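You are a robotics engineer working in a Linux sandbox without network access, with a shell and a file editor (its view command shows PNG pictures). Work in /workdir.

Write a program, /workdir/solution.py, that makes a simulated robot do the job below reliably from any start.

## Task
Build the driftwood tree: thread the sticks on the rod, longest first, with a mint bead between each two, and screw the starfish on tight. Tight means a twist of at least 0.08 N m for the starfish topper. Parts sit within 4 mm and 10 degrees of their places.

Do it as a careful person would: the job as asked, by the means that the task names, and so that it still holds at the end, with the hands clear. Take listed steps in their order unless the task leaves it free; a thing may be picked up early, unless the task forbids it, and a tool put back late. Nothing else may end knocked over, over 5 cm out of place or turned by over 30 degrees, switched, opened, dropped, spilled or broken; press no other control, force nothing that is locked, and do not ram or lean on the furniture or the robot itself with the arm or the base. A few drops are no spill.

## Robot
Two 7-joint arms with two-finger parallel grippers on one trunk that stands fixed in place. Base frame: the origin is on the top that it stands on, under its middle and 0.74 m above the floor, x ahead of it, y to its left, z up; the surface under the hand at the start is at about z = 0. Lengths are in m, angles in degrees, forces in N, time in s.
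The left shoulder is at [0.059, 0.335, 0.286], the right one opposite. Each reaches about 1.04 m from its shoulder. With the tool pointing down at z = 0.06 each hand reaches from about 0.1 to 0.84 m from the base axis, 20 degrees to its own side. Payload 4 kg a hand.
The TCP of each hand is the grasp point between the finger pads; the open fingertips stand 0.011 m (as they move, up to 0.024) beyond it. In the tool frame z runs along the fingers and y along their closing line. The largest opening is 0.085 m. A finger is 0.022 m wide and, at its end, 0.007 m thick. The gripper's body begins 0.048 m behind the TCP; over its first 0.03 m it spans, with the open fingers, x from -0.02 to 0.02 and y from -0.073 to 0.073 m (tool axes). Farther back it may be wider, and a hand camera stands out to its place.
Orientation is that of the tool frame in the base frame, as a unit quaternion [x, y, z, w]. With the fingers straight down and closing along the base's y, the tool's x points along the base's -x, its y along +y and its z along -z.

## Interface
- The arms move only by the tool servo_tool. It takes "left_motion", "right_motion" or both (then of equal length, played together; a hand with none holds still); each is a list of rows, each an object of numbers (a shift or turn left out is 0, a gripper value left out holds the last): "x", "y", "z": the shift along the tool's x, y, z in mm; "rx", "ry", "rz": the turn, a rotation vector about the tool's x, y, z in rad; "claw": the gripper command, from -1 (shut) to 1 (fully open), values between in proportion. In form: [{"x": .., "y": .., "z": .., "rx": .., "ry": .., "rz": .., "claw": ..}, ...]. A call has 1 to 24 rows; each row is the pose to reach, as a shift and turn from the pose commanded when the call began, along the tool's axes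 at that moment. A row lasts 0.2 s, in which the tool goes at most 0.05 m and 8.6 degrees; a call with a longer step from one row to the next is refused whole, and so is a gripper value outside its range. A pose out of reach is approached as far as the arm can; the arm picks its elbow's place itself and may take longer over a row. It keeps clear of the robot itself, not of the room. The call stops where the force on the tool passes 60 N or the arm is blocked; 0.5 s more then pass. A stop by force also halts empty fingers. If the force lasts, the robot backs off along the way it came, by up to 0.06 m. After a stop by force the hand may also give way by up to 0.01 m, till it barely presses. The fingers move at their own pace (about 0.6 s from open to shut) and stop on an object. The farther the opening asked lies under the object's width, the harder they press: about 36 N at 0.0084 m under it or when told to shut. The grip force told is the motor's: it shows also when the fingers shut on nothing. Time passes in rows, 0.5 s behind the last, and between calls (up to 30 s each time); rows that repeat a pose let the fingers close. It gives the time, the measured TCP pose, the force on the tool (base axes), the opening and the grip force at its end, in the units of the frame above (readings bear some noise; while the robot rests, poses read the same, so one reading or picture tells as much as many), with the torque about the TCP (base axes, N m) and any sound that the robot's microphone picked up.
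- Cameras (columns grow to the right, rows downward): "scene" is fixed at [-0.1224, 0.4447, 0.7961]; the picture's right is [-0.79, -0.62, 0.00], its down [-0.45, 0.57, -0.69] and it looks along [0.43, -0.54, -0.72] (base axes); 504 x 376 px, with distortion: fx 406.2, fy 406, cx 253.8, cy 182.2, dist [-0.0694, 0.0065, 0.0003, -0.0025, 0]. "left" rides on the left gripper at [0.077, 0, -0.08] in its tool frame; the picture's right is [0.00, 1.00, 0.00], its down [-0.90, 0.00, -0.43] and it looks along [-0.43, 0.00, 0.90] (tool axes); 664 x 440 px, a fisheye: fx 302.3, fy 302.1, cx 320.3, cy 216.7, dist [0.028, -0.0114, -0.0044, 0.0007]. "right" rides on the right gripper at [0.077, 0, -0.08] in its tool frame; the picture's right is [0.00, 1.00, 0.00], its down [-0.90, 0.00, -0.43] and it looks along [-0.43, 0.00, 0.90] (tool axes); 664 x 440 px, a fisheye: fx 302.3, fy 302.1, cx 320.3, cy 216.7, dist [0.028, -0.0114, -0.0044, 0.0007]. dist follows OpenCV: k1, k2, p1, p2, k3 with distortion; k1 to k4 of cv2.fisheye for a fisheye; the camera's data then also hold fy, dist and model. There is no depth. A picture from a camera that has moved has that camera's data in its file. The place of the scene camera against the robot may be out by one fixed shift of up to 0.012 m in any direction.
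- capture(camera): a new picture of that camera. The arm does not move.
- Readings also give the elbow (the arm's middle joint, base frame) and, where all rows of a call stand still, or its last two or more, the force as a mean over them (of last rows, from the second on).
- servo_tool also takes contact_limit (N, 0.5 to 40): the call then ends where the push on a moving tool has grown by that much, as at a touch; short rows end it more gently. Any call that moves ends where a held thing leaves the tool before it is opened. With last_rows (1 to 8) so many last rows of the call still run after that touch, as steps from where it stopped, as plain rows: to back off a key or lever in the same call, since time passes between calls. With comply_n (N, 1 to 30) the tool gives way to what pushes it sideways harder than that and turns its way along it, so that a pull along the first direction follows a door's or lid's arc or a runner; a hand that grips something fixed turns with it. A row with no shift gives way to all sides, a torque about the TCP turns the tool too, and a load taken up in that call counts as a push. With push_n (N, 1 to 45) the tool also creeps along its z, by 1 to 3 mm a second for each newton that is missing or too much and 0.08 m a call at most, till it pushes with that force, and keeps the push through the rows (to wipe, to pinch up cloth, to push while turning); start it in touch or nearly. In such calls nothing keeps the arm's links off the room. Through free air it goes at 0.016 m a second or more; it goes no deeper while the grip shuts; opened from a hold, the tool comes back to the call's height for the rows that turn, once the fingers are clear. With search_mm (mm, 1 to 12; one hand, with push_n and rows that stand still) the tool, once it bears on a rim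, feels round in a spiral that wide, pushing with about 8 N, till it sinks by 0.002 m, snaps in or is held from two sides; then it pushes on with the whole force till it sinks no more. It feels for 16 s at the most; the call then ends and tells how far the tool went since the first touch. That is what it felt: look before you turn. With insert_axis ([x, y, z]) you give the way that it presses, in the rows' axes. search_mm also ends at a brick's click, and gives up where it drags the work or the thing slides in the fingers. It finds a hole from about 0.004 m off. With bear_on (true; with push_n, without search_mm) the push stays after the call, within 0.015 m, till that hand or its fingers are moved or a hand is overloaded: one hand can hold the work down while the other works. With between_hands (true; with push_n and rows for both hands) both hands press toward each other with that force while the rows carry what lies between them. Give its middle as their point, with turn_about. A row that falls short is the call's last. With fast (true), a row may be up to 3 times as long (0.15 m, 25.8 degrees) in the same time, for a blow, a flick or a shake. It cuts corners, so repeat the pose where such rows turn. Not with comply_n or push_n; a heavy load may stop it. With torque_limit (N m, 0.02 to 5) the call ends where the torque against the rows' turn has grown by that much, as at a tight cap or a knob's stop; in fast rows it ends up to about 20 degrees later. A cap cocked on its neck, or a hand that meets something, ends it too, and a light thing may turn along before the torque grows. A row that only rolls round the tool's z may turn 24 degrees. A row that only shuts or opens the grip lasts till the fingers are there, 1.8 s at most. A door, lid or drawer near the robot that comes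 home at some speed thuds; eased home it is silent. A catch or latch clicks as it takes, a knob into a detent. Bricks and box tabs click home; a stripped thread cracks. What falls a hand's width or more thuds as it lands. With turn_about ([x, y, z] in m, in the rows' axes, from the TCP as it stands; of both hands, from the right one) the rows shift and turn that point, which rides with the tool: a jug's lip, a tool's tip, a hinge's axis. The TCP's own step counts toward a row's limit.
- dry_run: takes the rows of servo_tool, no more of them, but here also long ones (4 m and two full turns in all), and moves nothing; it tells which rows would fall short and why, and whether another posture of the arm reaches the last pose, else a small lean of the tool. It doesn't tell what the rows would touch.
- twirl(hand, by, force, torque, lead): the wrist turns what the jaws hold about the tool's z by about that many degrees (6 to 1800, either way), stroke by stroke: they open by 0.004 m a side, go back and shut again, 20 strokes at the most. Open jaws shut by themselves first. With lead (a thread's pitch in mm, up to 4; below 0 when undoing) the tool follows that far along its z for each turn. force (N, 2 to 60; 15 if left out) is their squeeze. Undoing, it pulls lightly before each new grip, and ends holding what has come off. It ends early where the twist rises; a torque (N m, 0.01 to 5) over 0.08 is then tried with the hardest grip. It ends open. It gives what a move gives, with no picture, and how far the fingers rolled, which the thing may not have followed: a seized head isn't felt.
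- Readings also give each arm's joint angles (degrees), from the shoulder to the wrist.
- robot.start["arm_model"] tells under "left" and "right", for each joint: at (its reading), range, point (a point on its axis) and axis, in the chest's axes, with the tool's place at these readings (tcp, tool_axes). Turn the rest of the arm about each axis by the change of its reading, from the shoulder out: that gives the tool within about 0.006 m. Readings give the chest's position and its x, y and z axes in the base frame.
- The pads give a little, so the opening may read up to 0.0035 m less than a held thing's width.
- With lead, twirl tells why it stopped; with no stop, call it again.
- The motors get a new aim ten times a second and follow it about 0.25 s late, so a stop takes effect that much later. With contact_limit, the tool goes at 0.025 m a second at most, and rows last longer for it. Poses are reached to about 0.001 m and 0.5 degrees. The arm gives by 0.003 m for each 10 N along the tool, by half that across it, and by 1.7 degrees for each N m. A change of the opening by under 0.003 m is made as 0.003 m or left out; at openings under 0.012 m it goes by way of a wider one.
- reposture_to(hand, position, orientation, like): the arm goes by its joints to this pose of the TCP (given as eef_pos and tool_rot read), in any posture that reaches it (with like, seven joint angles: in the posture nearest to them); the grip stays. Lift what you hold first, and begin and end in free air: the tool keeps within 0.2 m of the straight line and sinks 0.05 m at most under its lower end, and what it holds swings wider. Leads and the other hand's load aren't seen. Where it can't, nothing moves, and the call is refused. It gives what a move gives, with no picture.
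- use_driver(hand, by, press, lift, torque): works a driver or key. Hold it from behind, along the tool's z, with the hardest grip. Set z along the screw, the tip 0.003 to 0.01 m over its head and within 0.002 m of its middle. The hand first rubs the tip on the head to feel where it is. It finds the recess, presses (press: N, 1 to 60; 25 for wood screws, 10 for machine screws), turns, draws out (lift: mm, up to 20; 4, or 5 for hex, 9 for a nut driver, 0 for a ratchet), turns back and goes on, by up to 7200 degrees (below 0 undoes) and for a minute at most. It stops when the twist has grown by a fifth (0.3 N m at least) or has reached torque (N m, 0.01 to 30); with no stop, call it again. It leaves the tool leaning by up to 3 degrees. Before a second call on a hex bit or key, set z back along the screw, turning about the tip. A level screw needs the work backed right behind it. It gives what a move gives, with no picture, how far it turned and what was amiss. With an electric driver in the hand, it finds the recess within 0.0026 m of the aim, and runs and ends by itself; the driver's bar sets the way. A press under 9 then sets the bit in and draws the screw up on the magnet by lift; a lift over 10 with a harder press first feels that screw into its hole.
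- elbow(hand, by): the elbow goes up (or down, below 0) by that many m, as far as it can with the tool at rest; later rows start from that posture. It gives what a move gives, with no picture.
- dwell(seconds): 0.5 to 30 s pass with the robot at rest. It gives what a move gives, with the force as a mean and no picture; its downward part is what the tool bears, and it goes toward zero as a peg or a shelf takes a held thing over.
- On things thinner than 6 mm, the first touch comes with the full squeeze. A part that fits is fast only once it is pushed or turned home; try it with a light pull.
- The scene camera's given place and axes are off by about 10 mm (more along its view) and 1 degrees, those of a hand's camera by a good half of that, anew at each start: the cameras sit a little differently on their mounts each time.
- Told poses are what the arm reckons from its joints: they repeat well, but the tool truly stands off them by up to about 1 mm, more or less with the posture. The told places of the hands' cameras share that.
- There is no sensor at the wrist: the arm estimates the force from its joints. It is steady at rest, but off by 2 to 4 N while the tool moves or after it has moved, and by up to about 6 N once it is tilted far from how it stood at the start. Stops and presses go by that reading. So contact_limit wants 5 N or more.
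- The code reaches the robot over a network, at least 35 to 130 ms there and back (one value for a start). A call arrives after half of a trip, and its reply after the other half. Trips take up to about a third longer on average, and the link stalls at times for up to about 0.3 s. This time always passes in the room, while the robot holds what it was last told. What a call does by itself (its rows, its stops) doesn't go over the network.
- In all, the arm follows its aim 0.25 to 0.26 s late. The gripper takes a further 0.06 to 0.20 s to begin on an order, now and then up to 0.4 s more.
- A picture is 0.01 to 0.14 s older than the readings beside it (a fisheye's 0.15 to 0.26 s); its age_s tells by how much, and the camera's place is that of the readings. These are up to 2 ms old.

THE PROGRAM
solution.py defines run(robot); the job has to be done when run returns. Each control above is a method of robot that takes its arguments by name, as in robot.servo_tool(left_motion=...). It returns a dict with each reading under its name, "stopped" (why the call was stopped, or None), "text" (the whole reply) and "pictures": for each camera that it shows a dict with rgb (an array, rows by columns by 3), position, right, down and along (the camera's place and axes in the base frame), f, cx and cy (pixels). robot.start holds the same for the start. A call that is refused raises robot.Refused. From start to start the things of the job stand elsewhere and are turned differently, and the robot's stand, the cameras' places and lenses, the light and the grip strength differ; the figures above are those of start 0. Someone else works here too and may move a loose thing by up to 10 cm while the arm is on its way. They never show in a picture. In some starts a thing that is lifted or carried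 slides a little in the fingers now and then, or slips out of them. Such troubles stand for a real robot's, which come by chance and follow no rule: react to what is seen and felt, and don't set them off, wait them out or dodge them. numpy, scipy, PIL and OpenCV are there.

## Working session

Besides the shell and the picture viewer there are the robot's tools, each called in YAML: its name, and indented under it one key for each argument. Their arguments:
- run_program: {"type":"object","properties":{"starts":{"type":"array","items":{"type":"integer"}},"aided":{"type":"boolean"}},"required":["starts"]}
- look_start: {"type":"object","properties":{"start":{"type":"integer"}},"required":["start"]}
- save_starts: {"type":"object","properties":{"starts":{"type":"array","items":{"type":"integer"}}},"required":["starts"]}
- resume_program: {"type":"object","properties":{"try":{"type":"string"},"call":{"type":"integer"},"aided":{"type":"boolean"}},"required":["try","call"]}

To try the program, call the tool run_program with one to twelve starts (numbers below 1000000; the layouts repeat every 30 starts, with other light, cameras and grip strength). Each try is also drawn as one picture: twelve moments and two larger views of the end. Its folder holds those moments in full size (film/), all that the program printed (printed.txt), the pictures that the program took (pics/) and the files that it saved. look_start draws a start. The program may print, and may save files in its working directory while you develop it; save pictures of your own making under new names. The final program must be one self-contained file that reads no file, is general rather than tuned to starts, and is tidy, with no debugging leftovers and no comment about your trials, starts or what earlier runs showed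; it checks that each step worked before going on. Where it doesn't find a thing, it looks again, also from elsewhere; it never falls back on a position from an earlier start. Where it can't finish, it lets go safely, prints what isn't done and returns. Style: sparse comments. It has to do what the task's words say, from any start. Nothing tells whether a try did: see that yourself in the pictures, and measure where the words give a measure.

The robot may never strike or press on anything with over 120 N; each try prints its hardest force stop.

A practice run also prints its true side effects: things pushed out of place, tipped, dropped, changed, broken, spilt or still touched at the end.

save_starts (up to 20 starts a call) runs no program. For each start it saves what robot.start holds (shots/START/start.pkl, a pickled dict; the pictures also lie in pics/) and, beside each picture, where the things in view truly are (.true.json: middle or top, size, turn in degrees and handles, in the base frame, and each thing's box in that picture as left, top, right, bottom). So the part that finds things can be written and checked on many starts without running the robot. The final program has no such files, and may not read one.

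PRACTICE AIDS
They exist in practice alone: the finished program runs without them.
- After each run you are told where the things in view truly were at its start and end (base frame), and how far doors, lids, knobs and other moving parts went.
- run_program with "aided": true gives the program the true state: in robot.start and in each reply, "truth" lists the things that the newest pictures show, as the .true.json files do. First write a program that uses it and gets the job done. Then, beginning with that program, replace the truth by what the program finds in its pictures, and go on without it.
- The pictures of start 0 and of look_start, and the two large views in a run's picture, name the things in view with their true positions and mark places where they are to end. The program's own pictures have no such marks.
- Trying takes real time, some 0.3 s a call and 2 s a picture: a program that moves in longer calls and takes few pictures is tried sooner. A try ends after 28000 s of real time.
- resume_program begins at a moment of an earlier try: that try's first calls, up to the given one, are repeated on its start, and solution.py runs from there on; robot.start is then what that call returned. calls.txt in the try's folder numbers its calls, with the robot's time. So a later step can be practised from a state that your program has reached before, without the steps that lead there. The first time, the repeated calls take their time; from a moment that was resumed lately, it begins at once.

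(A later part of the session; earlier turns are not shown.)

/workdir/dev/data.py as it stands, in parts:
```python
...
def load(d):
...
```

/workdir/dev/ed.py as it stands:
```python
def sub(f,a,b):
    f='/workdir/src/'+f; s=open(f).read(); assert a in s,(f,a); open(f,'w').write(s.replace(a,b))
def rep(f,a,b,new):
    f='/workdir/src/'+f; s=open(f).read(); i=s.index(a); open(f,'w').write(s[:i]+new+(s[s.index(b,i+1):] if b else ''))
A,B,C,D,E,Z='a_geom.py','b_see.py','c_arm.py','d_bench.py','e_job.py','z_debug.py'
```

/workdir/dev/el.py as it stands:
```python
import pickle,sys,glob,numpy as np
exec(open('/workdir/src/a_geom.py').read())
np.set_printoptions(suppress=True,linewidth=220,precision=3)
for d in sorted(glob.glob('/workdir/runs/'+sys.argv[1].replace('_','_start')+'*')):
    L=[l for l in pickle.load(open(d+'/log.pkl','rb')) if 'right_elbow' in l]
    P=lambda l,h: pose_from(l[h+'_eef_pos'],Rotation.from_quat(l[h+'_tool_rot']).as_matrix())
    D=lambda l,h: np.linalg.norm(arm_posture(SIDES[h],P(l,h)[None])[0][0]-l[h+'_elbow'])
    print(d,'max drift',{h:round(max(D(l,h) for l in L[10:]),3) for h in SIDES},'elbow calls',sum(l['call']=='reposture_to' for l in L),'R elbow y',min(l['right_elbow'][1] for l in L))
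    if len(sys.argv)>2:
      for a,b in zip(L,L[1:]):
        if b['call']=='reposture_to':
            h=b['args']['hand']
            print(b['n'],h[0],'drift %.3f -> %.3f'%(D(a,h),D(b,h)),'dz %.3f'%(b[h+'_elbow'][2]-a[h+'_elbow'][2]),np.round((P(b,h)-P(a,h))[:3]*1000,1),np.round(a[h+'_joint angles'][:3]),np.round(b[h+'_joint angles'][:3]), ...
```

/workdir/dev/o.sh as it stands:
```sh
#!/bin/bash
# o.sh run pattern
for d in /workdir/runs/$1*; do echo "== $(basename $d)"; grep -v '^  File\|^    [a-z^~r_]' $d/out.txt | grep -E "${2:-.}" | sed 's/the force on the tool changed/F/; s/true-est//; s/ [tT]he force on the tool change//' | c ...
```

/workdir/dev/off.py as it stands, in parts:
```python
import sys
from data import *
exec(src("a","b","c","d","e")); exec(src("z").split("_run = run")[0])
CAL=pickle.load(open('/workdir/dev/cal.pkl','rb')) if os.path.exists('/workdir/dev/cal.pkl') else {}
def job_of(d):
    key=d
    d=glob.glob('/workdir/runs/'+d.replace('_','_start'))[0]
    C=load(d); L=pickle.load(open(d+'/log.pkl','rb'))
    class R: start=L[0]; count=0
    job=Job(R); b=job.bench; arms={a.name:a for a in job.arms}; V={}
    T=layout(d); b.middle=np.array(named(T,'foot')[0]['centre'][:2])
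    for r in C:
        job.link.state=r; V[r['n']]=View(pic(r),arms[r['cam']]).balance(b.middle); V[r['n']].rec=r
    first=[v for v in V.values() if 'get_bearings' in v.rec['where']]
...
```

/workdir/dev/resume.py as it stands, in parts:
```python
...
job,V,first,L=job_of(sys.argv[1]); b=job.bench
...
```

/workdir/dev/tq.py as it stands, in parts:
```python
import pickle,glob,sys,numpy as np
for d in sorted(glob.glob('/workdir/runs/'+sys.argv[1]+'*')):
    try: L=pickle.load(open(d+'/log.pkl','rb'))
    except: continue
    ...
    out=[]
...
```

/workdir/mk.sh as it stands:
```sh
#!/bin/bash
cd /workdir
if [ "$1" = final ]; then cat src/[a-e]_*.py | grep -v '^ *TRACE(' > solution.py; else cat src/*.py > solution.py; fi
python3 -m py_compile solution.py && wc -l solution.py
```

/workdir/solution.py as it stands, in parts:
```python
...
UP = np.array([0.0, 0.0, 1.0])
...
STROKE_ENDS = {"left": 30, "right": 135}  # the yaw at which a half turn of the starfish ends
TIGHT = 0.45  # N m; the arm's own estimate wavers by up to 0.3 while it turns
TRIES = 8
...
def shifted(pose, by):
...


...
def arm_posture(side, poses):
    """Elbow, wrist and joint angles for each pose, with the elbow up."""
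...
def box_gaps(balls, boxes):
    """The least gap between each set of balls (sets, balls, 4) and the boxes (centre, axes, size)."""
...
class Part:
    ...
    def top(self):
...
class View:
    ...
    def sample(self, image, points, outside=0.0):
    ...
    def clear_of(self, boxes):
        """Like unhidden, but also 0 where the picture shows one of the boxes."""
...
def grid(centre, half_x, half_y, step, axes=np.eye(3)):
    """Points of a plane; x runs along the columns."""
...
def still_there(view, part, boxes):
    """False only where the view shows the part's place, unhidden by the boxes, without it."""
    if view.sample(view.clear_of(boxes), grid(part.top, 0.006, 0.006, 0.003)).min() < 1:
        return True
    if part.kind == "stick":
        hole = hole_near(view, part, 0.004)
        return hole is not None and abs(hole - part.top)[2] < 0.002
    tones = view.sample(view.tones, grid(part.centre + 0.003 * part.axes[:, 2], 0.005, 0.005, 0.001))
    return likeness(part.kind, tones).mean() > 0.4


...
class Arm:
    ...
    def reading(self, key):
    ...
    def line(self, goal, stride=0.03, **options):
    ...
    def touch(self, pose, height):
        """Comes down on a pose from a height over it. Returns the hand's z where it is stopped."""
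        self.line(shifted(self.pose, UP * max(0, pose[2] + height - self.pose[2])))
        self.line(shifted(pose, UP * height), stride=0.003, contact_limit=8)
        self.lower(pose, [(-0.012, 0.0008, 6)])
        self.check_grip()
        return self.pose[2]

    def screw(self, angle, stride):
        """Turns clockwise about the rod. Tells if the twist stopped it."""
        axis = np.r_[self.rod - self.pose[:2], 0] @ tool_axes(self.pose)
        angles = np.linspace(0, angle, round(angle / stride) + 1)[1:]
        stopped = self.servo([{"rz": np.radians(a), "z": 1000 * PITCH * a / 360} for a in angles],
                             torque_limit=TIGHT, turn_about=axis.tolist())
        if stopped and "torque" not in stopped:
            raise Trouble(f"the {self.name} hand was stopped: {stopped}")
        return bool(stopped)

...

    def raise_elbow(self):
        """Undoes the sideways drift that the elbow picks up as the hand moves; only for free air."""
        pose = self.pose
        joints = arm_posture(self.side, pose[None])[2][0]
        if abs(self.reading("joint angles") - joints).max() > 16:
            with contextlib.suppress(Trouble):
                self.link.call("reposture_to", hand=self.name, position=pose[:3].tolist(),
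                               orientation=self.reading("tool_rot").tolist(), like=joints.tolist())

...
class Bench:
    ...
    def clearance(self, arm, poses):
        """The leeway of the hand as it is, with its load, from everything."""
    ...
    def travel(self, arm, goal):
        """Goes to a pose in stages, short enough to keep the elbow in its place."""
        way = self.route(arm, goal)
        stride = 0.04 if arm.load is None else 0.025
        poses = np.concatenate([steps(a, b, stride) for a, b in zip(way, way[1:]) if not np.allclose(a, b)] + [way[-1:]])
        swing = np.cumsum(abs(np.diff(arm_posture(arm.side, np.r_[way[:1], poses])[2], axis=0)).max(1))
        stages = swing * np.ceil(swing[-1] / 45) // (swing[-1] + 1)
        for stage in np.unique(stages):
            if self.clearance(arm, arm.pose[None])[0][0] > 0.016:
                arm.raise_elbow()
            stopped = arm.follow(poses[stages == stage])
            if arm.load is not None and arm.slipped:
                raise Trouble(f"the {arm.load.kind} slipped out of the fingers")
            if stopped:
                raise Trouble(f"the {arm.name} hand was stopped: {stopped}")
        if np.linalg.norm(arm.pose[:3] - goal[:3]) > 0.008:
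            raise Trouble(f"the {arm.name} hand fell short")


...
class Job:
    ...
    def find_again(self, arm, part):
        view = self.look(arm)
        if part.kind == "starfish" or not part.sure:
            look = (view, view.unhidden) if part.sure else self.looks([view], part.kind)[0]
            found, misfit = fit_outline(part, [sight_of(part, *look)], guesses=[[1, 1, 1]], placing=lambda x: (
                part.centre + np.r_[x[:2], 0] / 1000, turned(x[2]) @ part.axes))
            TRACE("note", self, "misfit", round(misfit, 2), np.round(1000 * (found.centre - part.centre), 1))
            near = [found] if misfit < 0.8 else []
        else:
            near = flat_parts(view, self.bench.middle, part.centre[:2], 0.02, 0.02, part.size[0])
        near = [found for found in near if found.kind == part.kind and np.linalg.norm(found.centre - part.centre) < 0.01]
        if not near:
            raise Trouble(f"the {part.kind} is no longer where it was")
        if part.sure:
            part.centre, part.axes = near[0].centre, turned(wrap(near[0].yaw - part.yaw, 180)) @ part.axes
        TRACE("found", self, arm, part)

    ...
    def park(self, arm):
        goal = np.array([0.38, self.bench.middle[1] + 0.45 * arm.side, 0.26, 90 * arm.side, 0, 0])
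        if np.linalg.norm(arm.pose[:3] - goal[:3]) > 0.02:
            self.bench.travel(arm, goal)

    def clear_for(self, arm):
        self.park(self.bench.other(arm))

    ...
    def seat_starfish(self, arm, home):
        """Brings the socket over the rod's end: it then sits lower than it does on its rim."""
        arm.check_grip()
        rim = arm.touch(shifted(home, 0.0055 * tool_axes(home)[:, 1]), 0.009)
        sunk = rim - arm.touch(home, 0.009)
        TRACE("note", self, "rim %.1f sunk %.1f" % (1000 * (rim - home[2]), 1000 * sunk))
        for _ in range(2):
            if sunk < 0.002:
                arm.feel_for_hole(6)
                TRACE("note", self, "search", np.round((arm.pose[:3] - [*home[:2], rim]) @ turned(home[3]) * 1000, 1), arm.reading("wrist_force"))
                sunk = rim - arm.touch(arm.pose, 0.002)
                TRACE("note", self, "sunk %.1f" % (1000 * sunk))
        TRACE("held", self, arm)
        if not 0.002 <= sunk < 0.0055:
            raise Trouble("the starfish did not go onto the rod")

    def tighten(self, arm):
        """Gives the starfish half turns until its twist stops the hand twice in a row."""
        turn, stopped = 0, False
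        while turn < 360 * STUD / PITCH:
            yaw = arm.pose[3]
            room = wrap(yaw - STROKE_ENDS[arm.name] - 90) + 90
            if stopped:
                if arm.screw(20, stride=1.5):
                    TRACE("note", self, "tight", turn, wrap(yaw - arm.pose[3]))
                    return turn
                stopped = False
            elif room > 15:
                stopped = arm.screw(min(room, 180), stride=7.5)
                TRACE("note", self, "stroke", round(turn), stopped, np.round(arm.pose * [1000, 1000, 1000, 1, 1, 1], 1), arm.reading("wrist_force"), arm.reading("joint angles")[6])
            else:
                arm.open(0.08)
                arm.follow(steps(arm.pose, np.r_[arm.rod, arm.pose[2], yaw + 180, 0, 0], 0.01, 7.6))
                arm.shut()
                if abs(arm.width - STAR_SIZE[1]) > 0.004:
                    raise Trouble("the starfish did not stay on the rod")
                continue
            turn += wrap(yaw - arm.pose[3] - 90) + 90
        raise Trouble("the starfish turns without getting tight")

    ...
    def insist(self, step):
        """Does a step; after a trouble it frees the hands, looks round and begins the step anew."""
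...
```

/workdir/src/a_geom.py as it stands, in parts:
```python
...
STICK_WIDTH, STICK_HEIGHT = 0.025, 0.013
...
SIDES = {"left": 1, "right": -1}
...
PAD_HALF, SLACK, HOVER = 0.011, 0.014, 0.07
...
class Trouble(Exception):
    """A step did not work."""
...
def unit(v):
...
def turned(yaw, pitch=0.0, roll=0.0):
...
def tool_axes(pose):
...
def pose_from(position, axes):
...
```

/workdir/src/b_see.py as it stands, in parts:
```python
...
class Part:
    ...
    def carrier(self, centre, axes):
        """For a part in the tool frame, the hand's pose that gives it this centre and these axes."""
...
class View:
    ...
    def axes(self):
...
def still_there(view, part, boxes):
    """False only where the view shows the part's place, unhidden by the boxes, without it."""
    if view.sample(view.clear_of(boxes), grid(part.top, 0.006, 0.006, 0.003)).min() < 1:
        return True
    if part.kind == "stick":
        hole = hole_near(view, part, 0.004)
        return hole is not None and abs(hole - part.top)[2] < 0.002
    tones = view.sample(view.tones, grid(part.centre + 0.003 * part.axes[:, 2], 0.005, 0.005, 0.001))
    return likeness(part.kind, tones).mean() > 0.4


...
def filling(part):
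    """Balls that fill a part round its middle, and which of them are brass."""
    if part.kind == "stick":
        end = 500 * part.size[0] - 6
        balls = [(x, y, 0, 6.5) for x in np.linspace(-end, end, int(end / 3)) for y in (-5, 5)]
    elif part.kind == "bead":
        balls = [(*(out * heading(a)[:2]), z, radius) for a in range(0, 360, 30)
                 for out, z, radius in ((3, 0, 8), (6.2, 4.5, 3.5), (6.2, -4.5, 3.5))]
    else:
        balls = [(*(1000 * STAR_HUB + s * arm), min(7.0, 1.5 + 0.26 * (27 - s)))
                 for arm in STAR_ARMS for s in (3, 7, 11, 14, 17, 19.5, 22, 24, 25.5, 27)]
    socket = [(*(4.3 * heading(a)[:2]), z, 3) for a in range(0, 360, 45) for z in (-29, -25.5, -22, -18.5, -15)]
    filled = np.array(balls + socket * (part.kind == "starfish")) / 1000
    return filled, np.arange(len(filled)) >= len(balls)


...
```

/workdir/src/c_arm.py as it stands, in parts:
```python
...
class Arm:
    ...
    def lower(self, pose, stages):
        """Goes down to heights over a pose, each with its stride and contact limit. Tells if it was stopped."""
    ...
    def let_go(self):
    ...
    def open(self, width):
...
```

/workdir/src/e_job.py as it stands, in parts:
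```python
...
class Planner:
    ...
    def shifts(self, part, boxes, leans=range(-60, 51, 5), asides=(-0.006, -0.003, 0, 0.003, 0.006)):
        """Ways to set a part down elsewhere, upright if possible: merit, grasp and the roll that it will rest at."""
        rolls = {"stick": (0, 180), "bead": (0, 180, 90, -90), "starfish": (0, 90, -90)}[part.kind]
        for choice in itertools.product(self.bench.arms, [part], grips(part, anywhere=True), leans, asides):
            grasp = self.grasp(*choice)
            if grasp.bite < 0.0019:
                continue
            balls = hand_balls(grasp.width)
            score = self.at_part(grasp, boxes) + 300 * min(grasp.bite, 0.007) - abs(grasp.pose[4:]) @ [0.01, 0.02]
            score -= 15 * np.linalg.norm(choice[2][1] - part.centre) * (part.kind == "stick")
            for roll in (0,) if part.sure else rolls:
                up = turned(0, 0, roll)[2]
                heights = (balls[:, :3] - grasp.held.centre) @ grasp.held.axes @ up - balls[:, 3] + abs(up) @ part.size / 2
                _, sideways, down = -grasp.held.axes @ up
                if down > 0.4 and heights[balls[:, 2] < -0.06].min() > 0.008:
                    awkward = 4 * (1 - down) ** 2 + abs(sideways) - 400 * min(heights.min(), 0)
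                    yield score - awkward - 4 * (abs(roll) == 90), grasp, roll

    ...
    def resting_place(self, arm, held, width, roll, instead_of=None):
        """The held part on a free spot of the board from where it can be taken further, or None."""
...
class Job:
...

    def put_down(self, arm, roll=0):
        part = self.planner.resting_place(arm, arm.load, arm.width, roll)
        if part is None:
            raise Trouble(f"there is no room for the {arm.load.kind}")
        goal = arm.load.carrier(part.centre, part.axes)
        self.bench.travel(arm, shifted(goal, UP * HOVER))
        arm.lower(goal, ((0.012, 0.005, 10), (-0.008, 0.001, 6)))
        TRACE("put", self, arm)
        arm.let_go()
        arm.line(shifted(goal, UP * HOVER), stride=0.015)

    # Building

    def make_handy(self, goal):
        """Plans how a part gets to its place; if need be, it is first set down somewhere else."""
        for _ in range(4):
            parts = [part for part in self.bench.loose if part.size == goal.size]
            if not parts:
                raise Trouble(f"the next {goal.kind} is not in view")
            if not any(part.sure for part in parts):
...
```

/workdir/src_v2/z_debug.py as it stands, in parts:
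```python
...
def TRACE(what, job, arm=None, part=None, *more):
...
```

View /workdir/view/a.png

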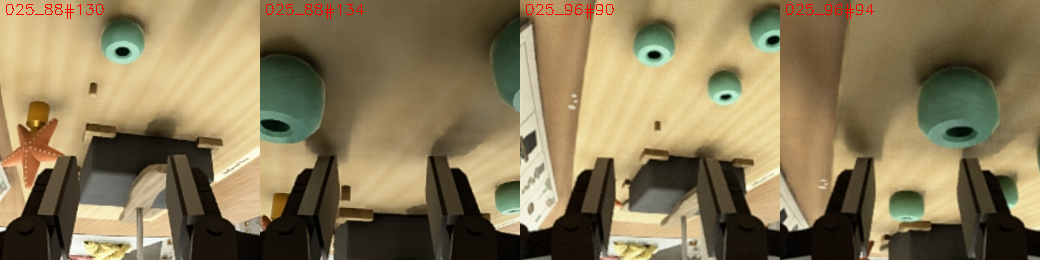

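```bash
cd /workdir && python3 - <<'E'
import sys; sys.path.insert(0,'dev')
from ed import *
sub(B,'''    if view.sample(view.clear_of(boxes), grid(part.top, 0.006, 0.006, 0.003)).min() < 1:
''','''    sight = np.linspace(np.r_[view.origin, 0], np.r_[part.top, 0.005], 30)
    if box_gaps(sight[None], boxes)[0] < 0 or view.sample(view.unhidden, part.top[None, None]) < 1:
''')
rep(C,"    def raise_elbow(self):","            with contextlib",'''    def raise_elbow(self, gap):
        """Undoes the elbow's sideways drift, if the gap round the hand allows for its swaying meanwhile."""
        pose = self.pose
        joints = arm_posture(self.side, pose[None])[2][0]
        drift = abs(self.reading("joint angles") - joints).max()
        if drift > 16 and gap > 0.007 + (drift / 280) ** 2:
''')
sub(D,'''            if self.clearance(arm, arm.pose[None])[0][0] > 0.016:
                arm.raise_elbow()
''','''            arm.raise_elbow(self.clearance(arm, arm.pose[None])[0][0])
''')
sub(D,"swing[-1] / 45","swing[-1] / 40")
sub(E,"                arm.raise_elbow()\n","                arm.raise_elbow(np.inf)\n")
sub(E,'''            self.bench.travel(arm, goal)

    def clear_for''','''            self.bench.travel(arm, goal)
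            arm.raise_elbow(np.inf)

    def clear_for''')
sub(E,"arm.touch(arm.pose, 0.002)","arm.touch(arm.pose, 0)")
sub(C,'''        self.line(shifted(self.pose, UP * max(0, pose[2] + height - self.pose[2])))
        self.line(shifted(pose, UP * height), stride=0.003, contact_limit=8)
''','''        if height:
            self.line(shifted(self.pose, UP * max(0, pose[2] + height - self.pose[2])))
            self.line(shifted(pose, UP * height), stride=0.003, contact_limit=8)
''')
sub(C,"def screw(self, angle, stride):","def screw(self, angle, stride, twist):")
sub(C,"torque_limit=TIGHT","torque_limit=twist")
sub(E,"arm.screw(20, stride=1.5)","arm.screw(30, stride=1.5, twist=TIGHT)")
sub(E,"arm.screw(min(room, 180), stride=7.5)","arm.screw(min(room, 180), stride=7.5, twist=SNUG)")
sub(A,"TIGHT = 0.45  # N m;","SNUG, TIGHT = 0.45, 0.52  # N m;")
E
./mk.sh; cat dev/drops.txt >> solution.py
```

```text
1583 solution.py
```

run_program:
  starts: [100,101,102,104]
  aided: true

```text
start 100: the program ran to its end; ended at 1077 s after 553 calls; force stops 0; side effects: none; picture: runs/026_start100/film.png
truly, at the start (base frame, m): driftwood stick middle [0.243, 0.245, 0.019], turned -88.0 degrees; mint barrel bead middle [0.297, -0.136, 0.02], turned -12.0 degrees; driftwood stick middle [0.187, -0.185, 0.019], turned -92.0 degrees; mint barrel bead middle [0.308, -0.21, 0.02], turned -90.0 degrees; driftwood stick middle [0.359, 0.235, 0.019], turned -93.0 degrees; mint barrel bead middle [0.308, -0.265, 0.02], turned -90.0 degrees; driftwood stick middle [0.164, 0.197, 0.019], turned 78.0 degrees; mint barrel bead middle [0.363, -0.18, 0.02], turned -90.0 degrees; driftwood stick middle [0.248, -0.205, 0.019], turned -86.0 degrees; mint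 barrel bead middle [0.363, -0.24, 0.02], turned -90.0 degrees; driftwood stick middle [0.301, 0.18, 0.019], turned -93.0 degrees; starfish topper middle [0.346, -0.048, 0.044], turned 5.0 degrees; driftwood tree leaflet middle [0.517, 0.065, 0.133], turned -91.0 degrees; slate tree foot middle [0.268, 0.03, 0.115], turned -90.0 degrees; driftwood project board middle [0.268, 0.03, 0.011], turned -90.0 degrees
truly, at the end (base frame, m): driftwood stick middle [0.267, 0.029, 0.059], turned -84.0 degrees; driftwood stick middle [0.266, 0.03, 0.087], turned -115.0 degrees; mint barrel bead middle [0.267, 0.031, 0.102], turned -117.0 degrees; driftwood stick middle [0.266, 0.031, 0.116], turned 110.0 degrees; mint barrel bead middle [0.268, 0.03, 0.189], turned -92.0 degrees; driftwood stick middle [0.267, 0.03, 0.145], turned 80.0 degrees; mint barrel bead middle [0.267, 0.03, 0.131], turned -83.0 degrees; driftwood stick middle [0.268, 0.03, 0.174], turned -64.0 degrees; mint barrel bead middle [0.268, 0.03, 0.16], turned -90.0 degrees; driftwood stick middle [0.267, 0.03, 0.203], turned -96.0 degrees; starfish topper middle [0.267, 0.03, 0.242], turned -148.0 degrees
  #545 tight 2050.280939381542 4.050180903051682
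The tree is built and the starfish is tight.

start 101: the program ran to its end; ended at 1109 s after 625 calls; force stops 0; side effects: none; picture: runs/026_start101/film.png
truly, at the start (base frame, m): driftwood stick middle [0.243, 0.145, 0.019], turned -88.0 degrees; mint barrel bead middle [0.322, -0.254, 0.02], turned 73.0 degrees; driftwood stick middle [0.18, -0.276, 0.019], turned -109.0 degrees; mint barrel bead middle [0.308, -0.31, 0.02], turned -90.0 degrees; driftwood stick middle [0.359, 0.135, 0.019], turned -93.0 degrees; mint barrel bead middle [0.308, -0.365, 0.02], turned -90.0 degrees; driftwood stick middle [0.183, 0.13, 0.019], turned -87.0 degrees; mint barrel bead middle [0.363, -0.28, 0.02], turned -90.0 degrees; driftwood stick middle [0.248, -0.305, 0.019], turned -86.0 degrees; mint barrel bead middle [0.356, -0.32, 0.02], turned 17.0 degrees; driftwood stick middle [0.301, 0.08, 0.019], turned -93.0 degrees; starfish topper middle [0.365, -0.087, 0.044], turned 97.0 degrees; driftwood tree leaflet middle [0.516, -0.097, 0.133], turned -90.0 degrees; slate tree foot middle [0.268, -0.07, 0.115], turned -90.0 degrees; driftwood project board middle [0.268, -0.07, 0.011], turned -90.0 degrees
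truly, at the end (base frame, m): driftwood stick middle [0.268, -0.069, 0.059], turned -83.0 degrees; mint barrel bead middle [0.268, -0.069, 0.131], turned 80.0 degrees; driftwood stick middle [0.267, -0.069, 0.087], turned -115.0 degrees; mint barrel bead middle [0.268, -0.07, 0.102], turned -92.0 degrees; driftwood stick middle [0.267, -0.069, 0.116], turned 95.0 degrees; mint barrel bead middle [0.269, -0.07, 0.073], turned -98.0 degrees; driftwood stick middle [0.163, 0.047, 0.024], turned -136.0 degrees; mint barrel bead middle [0.363, -0.28, 0.02], turned -90.0 degrees; driftwood stick middle [0.248, -0.305, 0.019], turned -86.0 degrees; mint barrel bead middle [0.356, -0.32, 0.02], turned 17.0 degrees; driftwood stick middle [0.301, 0.08, 0.019], turned -93.0 degrees; starfish topper middle [0.37, -0.171, 0.044], turned -91.0 degrees
  #622 TROUBLE no hand can bring the stick to the rod
Not done: 5 of 11 sticks and beads, and the starfish, because no hand can bring the stick to the rod.

start 102: the program ran to its end; ended at 1057 s after 563 calls; force stops 0; side effects: none; picture: runs/026_start102/film.png
truly, at the start (base frame, m): driftwood stick middle [0.343, 0.145, 0.019], turned -88.0 degrees; mint barrel bead middle [0.408, -0.255, 0.02], turned -90.0 degrees; driftwood stick middle [0.287, -0.285, 0.019], turned -92.0 degrees; mint barrel bead middle [0.42, -0.317, 0.02], turned 28.0 degrees; driftwood stick middle [0.459, 0.135, 0.019], turned -93.0 degrees; mint barrel bead middle [0.408, -0.365, 0.02], turned -90.0 degrees; driftwood stick middle [0.283, 0.13, 0.019], turned -87.0 degrees; mint barrel bead middle [0.463, -0.28, 0.02], turned -90.0 degrees; driftwood stick middle [0.348, -0.305, 0.019], turned -86.0 degrees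; mint barrel bead middle [0.472, -0.334, 0.02], turned -36.0 degrees; driftwood stick middle [0.401, 0.08, 0.019], turned -93.0 degrees; starfish topper middle [0.46, -0.183, 0.044], turned -3.0 degrees; slate tree foot middle [0.368, -0.07, 0.115], turned -90.0 degrees; driftwood tree leaflet middle [0.623, -0.033, 0.133], turned -92.0 degrees; driftwood project board middle [0.368, -0.07, 0.011], turned -90.0 degrees
truly, at the end (base frame, m): driftwood stick middle [0.367, -0.069, 0.059], turned 96.0 degrees; driftwood stick middle [0.366, -0.07, 0.087], turned -116.0 degrees; driftwood stick middle [0.369, -0.069, 0.116], turned -71.0 degrees; driftwood stick middle [0.368, -0.07, 0.145], turned -101.0 degrees; mint barrel bead middle [0.368, -0.069, 0.189], turned -91.0 degrees; driftwood stick middle [0.368, -0.069, 0.174], turned -63.0 degrees; mint barrel bead middle [0.367, -0.069, 0.131], turned -37.0 degrees; driftwood stick middle [0.367, -0.07, 0.203], turned -96.0 degrees; starfish topper middle [0.368, -0.07, 0.242], turned -159.0 degrees
  #555 tight 2057.8553781772184 8.160078862368835
The tree is built and the starfish is tight.

start 104: the program ran to its end; ended at 1379 s after 739 calls; force stops 0; side effects: none; picture: runs/026_start104/film.png
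truly, at the start (base frame, m): driftwood stick middle [0.343, 0.245, 0.019], turned -88.0 degrees; mint barrel bead middle [0.408, -0.155, 0.02], turned -90.0 degrees; driftwood stick middle [0.287, -0.185, 0.019], turned -92.0 degrees; mint barrel bead middle [0.408, -0.21, 0.02], turned -90.0 degrees; driftwood stick middle [0.459, 0.235, 0.019], turned -93.0 degrees; mint barrel bead middle [0.408, -0.265, 0.02], turned -90.0 degrees; driftwood stick middle [0.283, 0.23, 0.019], turned -87.0 degrees; mint barrel bead middle [0.463, -0.18, 0.02], turned -90.0 degrees; driftwood stick middle [0.348, -0.205, 0.019], turned -86.0 degrees; mint barrel bead middle [0.463, -0.24, 0.02], turned -90.0 degrees; driftwood stick middle [0.401, 0.18, 0.019], turned -93.0 degrees; starfish topper middle [0.496, -0.09, 0.044], turned 73.0 degrees; slate tree foot middle [0.368, 0.03, 0.115], turned -90.0 degrees; driftwood tree leaflet middle [0.63, 0.041, 0.133], turned -92.0 degrees; driftwood project board middle [0.368, 0.03, 0.011], turned -90.0 degrees
truly, at the end (base frame, m): driftwood stick middle [0.368, 0.03, 0.059], turned -85.0 degrees; driftwood stick middle [0.368, 0.031, 0.087], turned -116.0 degrees; mint barrel bead middle [0.368, 0.031, 0.102], turned -90.0 degrees; driftwood stick middle [0.37, 0.03, 0.116], turned -71.0 degrees; mint barrel bead middle [0.368, 0.031, 0.16], turned -91.0 degrees; driftwood stick middle [0.368, 0.03, 0.145], turned -101.0 degrees; mint barrel bead middle [0.368, 0.031, 0.131], turned -90.0 degrees; driftwood stick middle [0.369, 0.03, 0.174], turned -64.0 degrees; mint barrel bead middle [0.368, 0.03, 0.189], turned 123.0 degrees; driftwood stick middle [0.368, 0.03, 0.203], turned -99.0 degrees; starfish topper middle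 [0.368, 0.03, 0.242], turned -162.0 degrees
  #732 tight 2052.851360013862 15.88795985724056
The tree is built and the starfish is tight.
```

```bash
cd /workdir; dev/o.sh 026 'TROUBLE|DROP|RESCUE|inspected|fit (bead|stick)|heard|rim|sunk|tight [0-9]|CRASH|Error' 150; python3 dev/el.py 026 | cut -c14-200; python3 dev/tq.py 026
```

```text
== 026_start100
  #116 DROP ['bring_to_rod', 'travel', 'follow']
  #116 TROUBLE the stick slipped out of the fingers
  #205 DROP ['bring_to_rod', 'travel', 'follow']
  #205 TROUBLE the bead slipped out of the fingers
  #298 DROP ['bring_to_rod', 'travel', 'follow']
  #298 TROUBLE the bead slipped out of the fingers
  #468 DROP ['<genexpr>', 'line', 'follow']
  #499 rim 0.7 sunk 3.2 
  #545 tight 2050.280939381542 4.050180903051682
== 026_start101
  #46 RESCUE starfish 0.054 right [97. 10. -0.] 0.016 roll 0
  #244 DROP ['<genexpr>', 'line', 'follow']
  #267 DROP ['bring_to_rod', 'travel', 'follow']
  #267 TROUBLE the stick slipped out of the fingers
  fit stick [163.1  47.1  31.5] [ 43.  -3. -72.] False misfit 0.37
  fit stick [163.1  47.3  28.7] [ 43.  -1. -77.] False misfit 0.15
  #320 inspected:  [-1.1 -0.2 -4.7] yaw 1 tilt 90
  #320 TROUBLE no hand can bring the stick to the rod
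  fit stick [163.2  48.1  31.3] [ 43.  -1. -59.] False misfit 0.44
  fit stick [163.1  47.   28. ] [ 44.  -1. -80.] False misfit 0.21
  #364 inspected:  [-1.   0.2 -4. ] yaw 0 tilt 90
  #364 TROUBLE no hand can bring the stick to the rod
  fit stick [163.2  46.8  33.4] [ 42.  -4. -59.] False misfit 0.31
  fit stick [163.9  47.   26.9] [44. -0. 93.] False misfit 0.16
  #411 inspected:  [-0.1  0.2 -2.9] yaw 0 tilt 90
  #411 TROUBLE no hand can bring the stick to the rod
  fit stick [164.   47.9  32.9] [ 43.  -5. -74.] False misfit 0.40
  fit stick [163.8  47.2  27.4] [ 44.  -0. -86.] False misfit 0.17
  #466 inspected:  [ 0.1  0.5 -3.4] yaw 0 tilt 90
  #466 TROUBLE no hand can bring the stick to the rod
  fit stick [164.7  47.9  34.1] [ 42.  -6. -72.] False misfit 0.35
  fit stick [163.5  47.1  28. ] [ 44.  -1. -82.] False misfit 0.17
  #516 inspected:  [-0.1  0.7 -4. ] yaw 0 tilt 90
  #516 TROUBLE no hand can bring the stick to the rod
  fit stick [163.1  49.   29.7] [ 43.  -1. -59.] False misfit 0.42
  fit stick [163.2  47.3  28.3] [ 44.  -1. -78.] False misfit 0.14
  #563 inspected:  [-0.1  1.  -4.3] yaw 0 tilt 90
  #563 TROUBLE no hand can bring the stick to the rod
  fit stick [163.2  47.1  30.3] [ 43.  -0. -73.] False misfit 0.44
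  fit stick [163.4  46.9  27.5] [ 44.  -0. -86.] False misfit 0.16
  #622 inspected:  [ 0.7  0.2 -3.5] yaw 0 tilt 90
  #622 TROUBLE no hand can bring the stick to the rod
== 026_start102
  #57 DROP ['bring_to_rod', 'travel', 'follow']
  #57 TROUBLE the stick slipped out of the fingers
  #83 RESCUE stick 0.19 left [-173.    5.    0.] 0.025 roll 0
  #178 DROP ['<genexpr>', 'line', 'follow']
  #331 DROP ['bring_to_rod', 'travel', 'follow']
  #331 TROUBLE the stick slipped out of the fingers
  #424 DROP ['<genexpr>', 'line', 'follow']
  #456 DROP ['bring_to_rod', 'travel', 'follow']
  #456 TROUBLE the starfish slipped out of the fingers
  #509 rim 0.2 sunk 2.9 
  #555 tight 2057.8553781772184 8.160078862368835
== 026_start104
  #41 RESCUE starfish 0.054 right [163.  -5.   0.] 0.054 roll 0
  #55 TROUBLE the starfish is no longer where it was
  #95 inspected:  [0.5 0.1 0. ] yaw 0 tilt 0
  #118 DROP ['<genexpr>', 'line', 'follow']
  #150 DROP ['<genexpr>', 'line', 'follow']
  #186 DROP ['bring_to_rod', 'travel', 'follow']
  #186 TROUBLE the stick slipped out of the fingers
  #217 RESCUE stick 0.165 right [-95.  -0.   0.] 0.025 roll 0
  #409 DROP ['bring_to_rod', 'travel', 'follow']
  #409 TROUBLE the bead slipped out of the fingers
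  #491 TROUBLE the bead is no longer where it was
  fit bead [427.7 -95.2  24.9] [173.   0. -54.] False misfit 0.07
  fit bead [427.9 -94.5  26. ] [175.   0. -50.] False misfit 0.11
  #542 inspected:  [-0.6 -0.  -2. ] yaw - tilt 133
  #542 RESCUE bead 0.022 right [85. 50. -0.] 0.022 roll 0
  #644 DROP ['bring_to_rod', 'travel', 'follow']
  #644 TROUBLE the starfish slipped out of the fingers
  #686 rim 0.6 sunk 2.9 
  #732 tight 2052.851360013862 15.88795985724056
/026_start100 max drift {'left': np.float64(0.09), 'right': np.float64(0.061)} elbow calls 41 R elbow y -0.387
/026_start101 max drift {'left': np.float64(0.126), 'right': np.float64(0.102)} elbow calls 79 R elbow y -0.4541
/026_start102 max drift {'left': np.float64(0.218), 'right': np.float64(0.065)} elbow calls 29 R elbow y -0.517
/026_start104 max drift {'left': np.float64(0.178), 'right': np.float64(0.062)} elbow calls 42 R elbow y -0.428
026_start100 r lim0.45 yaw36 Tz-0.33* | r lim0.52 yaw32 Tz0.03*
026_start102 r lim0.45 yaw27 Tz-0.09* | r lim0.52 yaw21 Tz0.03*
026_start104 r lim0.45 yaw32 Tz-0.20* | r lim0.52 yaw18 Tz0.14*
```

```bash
cd /workdir && cat > dev/el2.py <<'E'
import pickle,sys,glob,numpy as np
exec(open('/workdir/src/a_geom.py').read())
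np.set_printoptions(suppress=True,linewidth=220,precision=2)
for d in sorted(glob.glob('/workdir/runs/'+sys.argv[1].replace('_','_start')+'*')):
    L=[l for l in pickle.load(open(d+'/log.pkl','rb')) if 'right_elbow' in l]
    P=lambda l,h: pose_from(l[h+'_eef_pos'],Rotation.from_quat(l[h+'_tool_rot']).as_matrix())
    D=lambda l,h: np.linalg.norm(arm_posture(SIDES[h],P(l,h)[None])[0][0]-l[h+'_elbow'])
    for a,b in zip(L[8:],L[9:]):
        for h in SIDES:
            if max(D(a,h),D(b,h))>0.12 and abs(D(b,h)-D(a,h))>0.03:
                print(d[14:],b['n'],b['call'][:4],b['where'][-5:-2],h,'%.2f'%D(b,h),np.round(P(b,h)*[1e3,1e3,1e3,1,1,1]).astype(int),np.round(b[h+'_joint angles']).astype(int),np.round(arm_posture(SIDES[h],P(b,h)[None])[2][0]).astype(int),np.array(b[h+'_elbow']))
E
python3 dev/el2.py '02[56]' | cut -c1-230
```

```text
025_start98 98 serv ['pick', 'travel', 'follow'] left 0.16 [ 238 -175  109  -91   36    0] [ 28  43 -47 119 -67 -12 -77] [  61   33    0  120 -106   18  -48] [0.31 0.2  0.6 ]
025_start98 100 serv ['<genexpr>', 'line', 'follow'] left 0.22 [ 239 -175   59  -91   36    0] [ 26  55 -53 120 -54 -23 -83] [  61   40    0  121 -127   22  -26] [0.37 0.19 0.53]
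025_start98 105 serv ['pick', 'line', 'follow'] left 0.17 [ 238 -175  109  -91   36    0] [ 28  44 -48 119 -67 -14 -77] [  61   33    0  121 -108   18  -47] [0.32 0.2  0.59]
025_start98 107 serv ['bring_to_rod', 'travel', 'follow'] left 0.07 [ 246 -152  150  -94   36    0] [ 39  28 -23 120 -71  10 -75] [ 57  26   0 121 -83  21 -67] [0.22 0.21 0.66]
026_start101 378 serv ['park', 'travel', 'follow'] left 0.13 [285 231 292 115 -11   1] [ 70 -20  41 122   7  64  33] [ 12 -12   0 121 -10  65  57] [0.02 0.47 0.68]
026_start101 379 repo ['clear_for', 'park', 'travel'] left 0.01 [285 231 292 115 -11   0] [ 13 -13   1 121 -10  65  57] [ 13 -13   0 121 -10  65  56] [-0.03  0.36  0.7 ]
026_start102 149 serv ['<genexpr>', 'line', 'follow'] left 0.21 [367 -59  87 -82  36   0] [  0  50 -54 123 -66 -13 -63] [  37   35    0  125 -104   26  -36] [0.38 0.34 0.56]
026_start102 152 serv ['add_layer', 'line', 'follow'] left 0.01 [366 -60 265 -82  36   0] [  33   13   -5  112  -42   35 -105] [  37   13    0  112  -43   36 -104] [0.14 0.28 0.7 ]
026_start104 177 serv ['<genexpr>', 'line', 'follow'] left 0.16 [ 289 -176   59  -91   36    0] [ 27  50 -40 115 -42 -10 -94] [  55   42    0  116 -112   22  -36] [0.35 0.19 0.56]
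026_start104 182 serv ['pick', 'line', 'follow'] left 0.11 [ 288 -176  109  -91   36    0] [ 32  40 -33 115 -50   1 -92] [ 55  35   0 115 -92  20 -58] [0.29 0.19 0.61]
```

```bash
cd /workdir && python3 - <<'E'
import sys; sys.path.insert(0,'dev')
from ed import *
rep(E,"    def put_down(","    # Building",'''    def put_down(self, arm, roll=0):
        """Sets the load on a free spot; a stick held on edge is set aslant, so that it tips flat."""
        on_edge = arm.load.kind == "stick" and arm.width < (STICK_WIDTH + STICK_HEIGHT) / 2 - 0.002
        part = self.planner.resting_place(arm, arm.load, arm.width, 38 if on_edge else roll)
        if part is None:
            raise Trouble(f"there is no room for the {arm.load.kind}")
        goal = arm.load.carrier(part.centre, part.axes)
        self.bench.travel(arm, shifted(goal, UP * HOVER))
        arm.lower(goal, ((0.012, 0.005, 10), (-0.008, 0.001, 6)))
        TRACE("put", self, arm)
        arm.let_go()
        if on_edge:
            arm.line(shifted(arm.pose, -0.028 * tool_axes(goal)[:, 2]), stride=0.004)
        arm.line(shifted(arm.pose, UP * HOVER), stride=0.015)

''')
sub(E,'''rolls = {"stick": (0, 180), ''','''rolls = {"stick": (0,), ''')
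sub(B,'''    if part.kind == "bead":
        across = unit(''','''    if part.kind == "stick":
        found.axes = turned(found.yaw, -np.degrees(np.arcsin(found.axes[2, 0])))
    if part.kind == "bead":
        across = unit(''')
E
cat dev/resume.py; sed -n 264,270p runs/026_start101/calls.txt | cut -c1-150
```

```text
from off import *
# resume.py 019_63 built  -> appends the calibration of that run to solution.py
job,V,first,L=job_of(sys.argv[1]); b=job.bench
open('/workdir/solution.py','a').write('\nRESUME = %r\n'%pickle.dumps((b.middle,b.leaflet,int(sys.argv[2]),[(a.mount,a.rod,a.board_tone) for a in job.arms])))
264 523.5 s servo_tool
265 525.7 s servo_tool
266 527.3 s servo_tool
267 528.9 s servo_tool
268 530.1 s servo_tool
269 531.6 s servo_tool
270 533.2 s servo_tool
```

```bash
cd /workdir && ./mk.sh && cd dev && timeout 200 python3 resume.py 026_101 6 >/dev/null; cat >> ../solution.py <<'E'
def FAKE(job):
    job.build=lambda: job.insist(job.add_layer)
TRIES=3
E
python3 lg.py ../runs/026_start101 267 267 x | cut -c1-150
```

```text
1589 solution.py
267 servo bring_to_rod/travel/follow r t528.9 n14 [226.9  36.1 265.8] [-93  26   0] w10.4 F[1.3, 0.1, 0.5] FAKE the held thing left the tool 
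```

resume_program:
  try: "026_start101"
  call: 267
  aided: true

```text
start 101: the program ran to its end; ended at 805 s after 174 calls; force stops 0; side effects: none; picture: runs/027_start101/film.png
truly, at the start (base frame, m): driftwood stick middle [0.243, 0.145, 0.019], turned -88.0 degrees; mint barrel bead middle [0.322, -0.254, 0.02], turned 73.0 degrees; driftwood stick middle [0.18, -0.276, 0.019], turned -109.0 degrees; mint barrel bead middle [0.308, -0.31, 0.02], turned -90.0 degrees; driftwood stick middle [0.359, 0.135, 0.019], turned -93.0 degrees; mint barrel bead middle [0.308, -0.365, 0.02], turned -90.0 degrees; driftwood stick middle [0.183, 0.13, 0.019], turned -87.0 degrees; mint barrel bead middle [0.363, -0.28, 0.02], turned -90.0 degrees; driftwood stick middle [0.248, -0.305, 0.019], turned -86.0 degrees; mint barrel bead middle [0.356, -0.32, 0.02], turned 17.0 degrees; driftwood stick middle [0.301, 0.08, 0.019], turned -93.0 degrees; starfish topper middle [0.365, -0.087, 0.044], turned 97.0 degrees; driftwood tree leaflet middle [0.516, -0.097, 0.133], turned -90.0 degrees; slate tree foot middle [0.268, -0.07, 0.115], turned -90.0 degrees; driftwood project board middle [0.268, -0.07, 0.011], turned -90.0 degrees
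truly, at the end (base frame, m): driftwood stick middle [0.268, -0.069, 0.059], turned -83.0 degrees; mint barrel bead middle [0.268, -0.069, 0.131], turned 80.0 degrees; driftwood stick middle [0.267, -0.069, 0.087], turned -115.0 degrees; mint barrel bead middle [0.268, -0.07, 0.102], turned -92.0 degrees; driftwood stick middle [0.267, -0.069, 0.116], turned 95.0 degrees; mint barrel bead middle [0.269, -0.07, 0.073], turned -98.0 degrees; driftwood stick middle [0.163, 0.047, 0.024], turned -136.0 degrees; mint barrel bead middle [0.363, -0.28, 0.02], turned -90.0 degrees; driftwood stick middle [0.248, -0.305, 0.019], turned -86.0 degrees; mint barrel bead middle [0.356, -0.32, 0.02], turned 17.0 degrees; driftwood stick middle [0.301, 0.08, 0.019], turned -93.0 degrees; starfish topper middle [0.37, -0.171, 0.044], turned -91.0 degrees
  #171 TROUBLE the stick is no longer where it was
Not done: 5 of 11 sticks and beads, and the starfish, because the stick is no longer where it was.
```

```bash
cd /workdir; ls runs | tail -1; dev/o.sh 027 . 170
```

```text
027_start101
== 027_start101
  #24 leaflet [-1. -0.  0.] -10
  fit starfish [ 370.4 -170.6   44. ] [89.  0.  0.] True misfit 0.10
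  fit stick [163.1  47.1  33. ] [42. -5. -0.] False misfit 0.38
  #24 stock bea22(94,-209) bea22(87,-249) sta54(101,-100) sti65(32,150) sti90(-20,-234) sti115(-106,117,T5)
  fit stick [163.4  47.   27.9] [43. -0.  0.] False misfit 0.17
  #53 inspected:  [-0.5 -0.6 -3.9] yaw 1 tilt 90
  #53 RESCUE stick 0.115 left [-137.   -0.    0.] 0.025 roll 0
  #59 misfit 0.81 [-1.2 -1.3  0. ]
  #59 TROUBLE the stick is no longer where it was
  #88 leaflet [ 0. -0.  0.] 0
  fit starfish [ 370.3 -170.4   44. ] [89.  0.  0.] True misfit 0.10
  fit stick [163.2  47.6  32.5] [41. -5.  0.] False misfit 0.36
  #88 stock bea22(94,-209) bea22(86,-249) sta54(101,-100) sti65(33,149) sti90(-20,-233) sti115(-105,117,T4)
  fit stick [163.   47.3  28.4] [43. -1. -0.] False misfit 0.15
  #113 inspected:  [-1.2 -0.2 -4.4] yaw 1 tilt 90
  #113 RESCUE stick 0.115 left [-137.   -0.    0.] 0.025 roll 0
  #117 misfit 0.88 [-1.7 -2.1  0. ]
  #117 TROUBLE the stick is no longer where it was
  #147 leaflet [ 0. -1. -0.] 4
  fit starfish [ 370.4 -170.5   44. ] [90.  0.  0.] True misfit 0.09
  fit stick [163.4  48.7  30.8] [43. -2.  0.] False misfit 0.50
  #147 stock bea22(94,-209) bea22(87,-249) sta54(101,-100) sti65(32,150) sti90(-20,-234) sti115(-105,118,T1)
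  fit stick [163.4  47.2  28. ] [44. -1.  0.] False misfit 0.20
  #166 inspected:  [-0.7  0.4 -4. ] yaw 0 tilt 90
  #166 RESCUE stick 0.115 left [44.  5.  0.] 0.025 roll 0
  #171 misfit 0.81 [0.9 0.8 0. ]
  #171 TROUBLE the stick is no longer where it was
Not done: 5 of 11 sticks and beads, and the starfish, because the stick is no longer where it was.
```

```bash
cd /workdir && python3 - <<'E'
import sys; sys.path.insert(0,'dev')
from ed import *
sub(E,"near = [found] if misfit < 0.8 else []",'near = [found] if misfit < (1.5 if part.kind == "stick" else 0.8) else []')
E
./mk.sh && cd dev && timeout 200 python3 resume.py 026_101 6 >/dev/null; cat >> ../solution.py <<'E'
def FAKE(job):
    job.build=lambda: job.insist(job.add_layer)
TRIES=2
E
```

```text
1589 solution.py
```

resume_program:
  try: "026_start101"
  call: 267
  aided: true

```text
start 101: the program ran to its end; ended at 755 s after 133 calls; force stops 0; side effects: none; picture: runs/028_start101/film.png
truly, at the start (base frame, m): driftwood stick middle [0.243, 0.145, 0.019], turned -88.0 degrees; mint barrel bead middle [0.322, -0.254, 0.02], turned 73.0 degrees; driftwood stick middle [0.18, -0.276, 0.019], turned -109.0 degrees; mint barrel bead middle [0.308, -0.31, 0.02], turned -90.0 degrees; driftwood stick middle [0.359, 0.135, 0.019], turned -93.0 degrees; mint barrel bead middle [0.308, -0.365, 0.02], turned -90.0 degrees; driftwood stick middle [0.183, 0.13, 0.019], turned -87.0 degrees; mint barrel bead middle [0.363, -0.28, 0.02], turned -90.0 degrees; driftwood stick middle [0.248, -0.305, 0.019], turned -86.0 degrees; mint barrel bead middle [0.356, -0.32, 0.02], turned 17.0 degrees; driftwood stick middle [0.301, 0.08, 0.019], turned -93.0 degrees; starfish topper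 middle [0.365, -0.087, 0.044], turned 97.0 degrees; driftwood tree leaflet middle [0.516, -0.097, 0.133], turned -90.0 degrees; slate tree foot middle [0.268, -0.07, 0.115], turned -90.0 degrees; driftwood project board middle [0.268, -0.07, 0.011], turned -90.0 degrees
truly, at the end (base frame, m): driftwood stick middle [0.268, -0.069, 0.059], turned -83.0 degrees; mint barrel bead middle [0.268, -0.07, 0.131], turned 80.0 degrees; driftwood stick middle [0.268, -0.069, 0.087], turned -115.0 degrees; mint barrel bead middle [0.268, -0.07, 0.102], turned -92.0 degrees; driftwood stick middle [0.268, -0.07, 0.116], turned 95.0 degrees; mint barrel bead middle [0.269, -0.07, 0.073], turned -98.0 degrees; driftwood stick middle [0.268, -0.07, 0.145], turned 79.0 degrees; mint barrel bead middle [0.363, -0.28, 0.02], turned -90.0 degrees; driftwood stick middle [0.248, -0.305, 0.019], turned -86.0 degrees; mint barrel bead middle [0.356, -0.32, 0.02], turned 17.0 degrees; driftwood stick middle [0.301, 0.08, 0.019], turned -93.0 degrees
  #125 held: true-est [ 0.7  0.8 -0.2] yaw -1 tilt 1
The tree is built and the starfish is tight.
```

```bash
cd /workdir; ls runs | tail -1; dev/o.sh 028 . 170
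```

```text
028_start101
== 028_start101
  #24 leaflet [-1. -0. -0.] -10
  fit starfish [ 370.5 -170.7   44. ] [89.  0.  0.] True misfit 0.07
  fit stick [162.7  46.8  32.7] [42. -4.  0.] False misfit 0.36
  #24 stock bea22(94,-209) bea22(87,-249) sta54(101,-100) sti65(32,150) sti90(-20,-234) sti115(-106,116,T4)
  fit stick [163.4  47.   28. ] [44. -0. -0.] False misfit 0.17
  #53 inspected:  [-0.5 -0.5 -4. ] yaw 0 tilt 90
  #53 RESCUE stick 0.115 left [-136.   -0.    0.] 0.025 roll 0
  #59 misfit 0.82 [-1.3 -1.5  0. ]
  #59 found:  [-0.4  0.6 -4. ] yaw 0 tilt 90
  #63 shut 0.0133 [ 0.3 -0.1  0.7]
  #64 held:  [-0.3  1.3 -3.2] yaw 1 tilt 90
  #70 put:  [ 0.7 -1.5 -2.3] yaw 0 tilt 52
  #104 leaflet [0. 0. 0.] 0
  fit starfish [ 370.3 -170.7   44. ] [89.  0.  0.] True misfit 0.07
  #104 stock bea22(94,-209) bea22(87,-249) sta54(101,-100) sti65(32,149) sti90(-20,-234) sti115(4,285)
  #104 PLAN 6 stick 5.83 left [ 150.   26. -100.] 693.5
  #111 found:  [-0.8 -0.5  0.5] yaw -1 tilt 0
  #116 shut 0.024 [0.1 0.1 0.1]
  #117 held:  [ 0.4 -0.7 -0.2] yaw -2 tilt 1
  #121 held:  [0.6 0.4 0.2] yaw -1 tilt 1
  #123 lowered tip -0.9 seat 78.1 [-0.9  0.1 -1.5]
   #124 the left tool went since the first touch: [-0.0011, 0.0009, -0.0686]
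  #124 search [ -1.   -1.3 -79.4] [-1.8  0.6  1.3]
  #125 lowered tip -79.4 seat -0.4 [-2.1  0.7  0.4]
  #125 held:  [ 0.7  0.8 -0.2] yaw -1 tilt 1
The tree is built and the starfish is tight.
```

```bash
cd /workdir && ./mk.sh
```

```text
1589 solution.py
```

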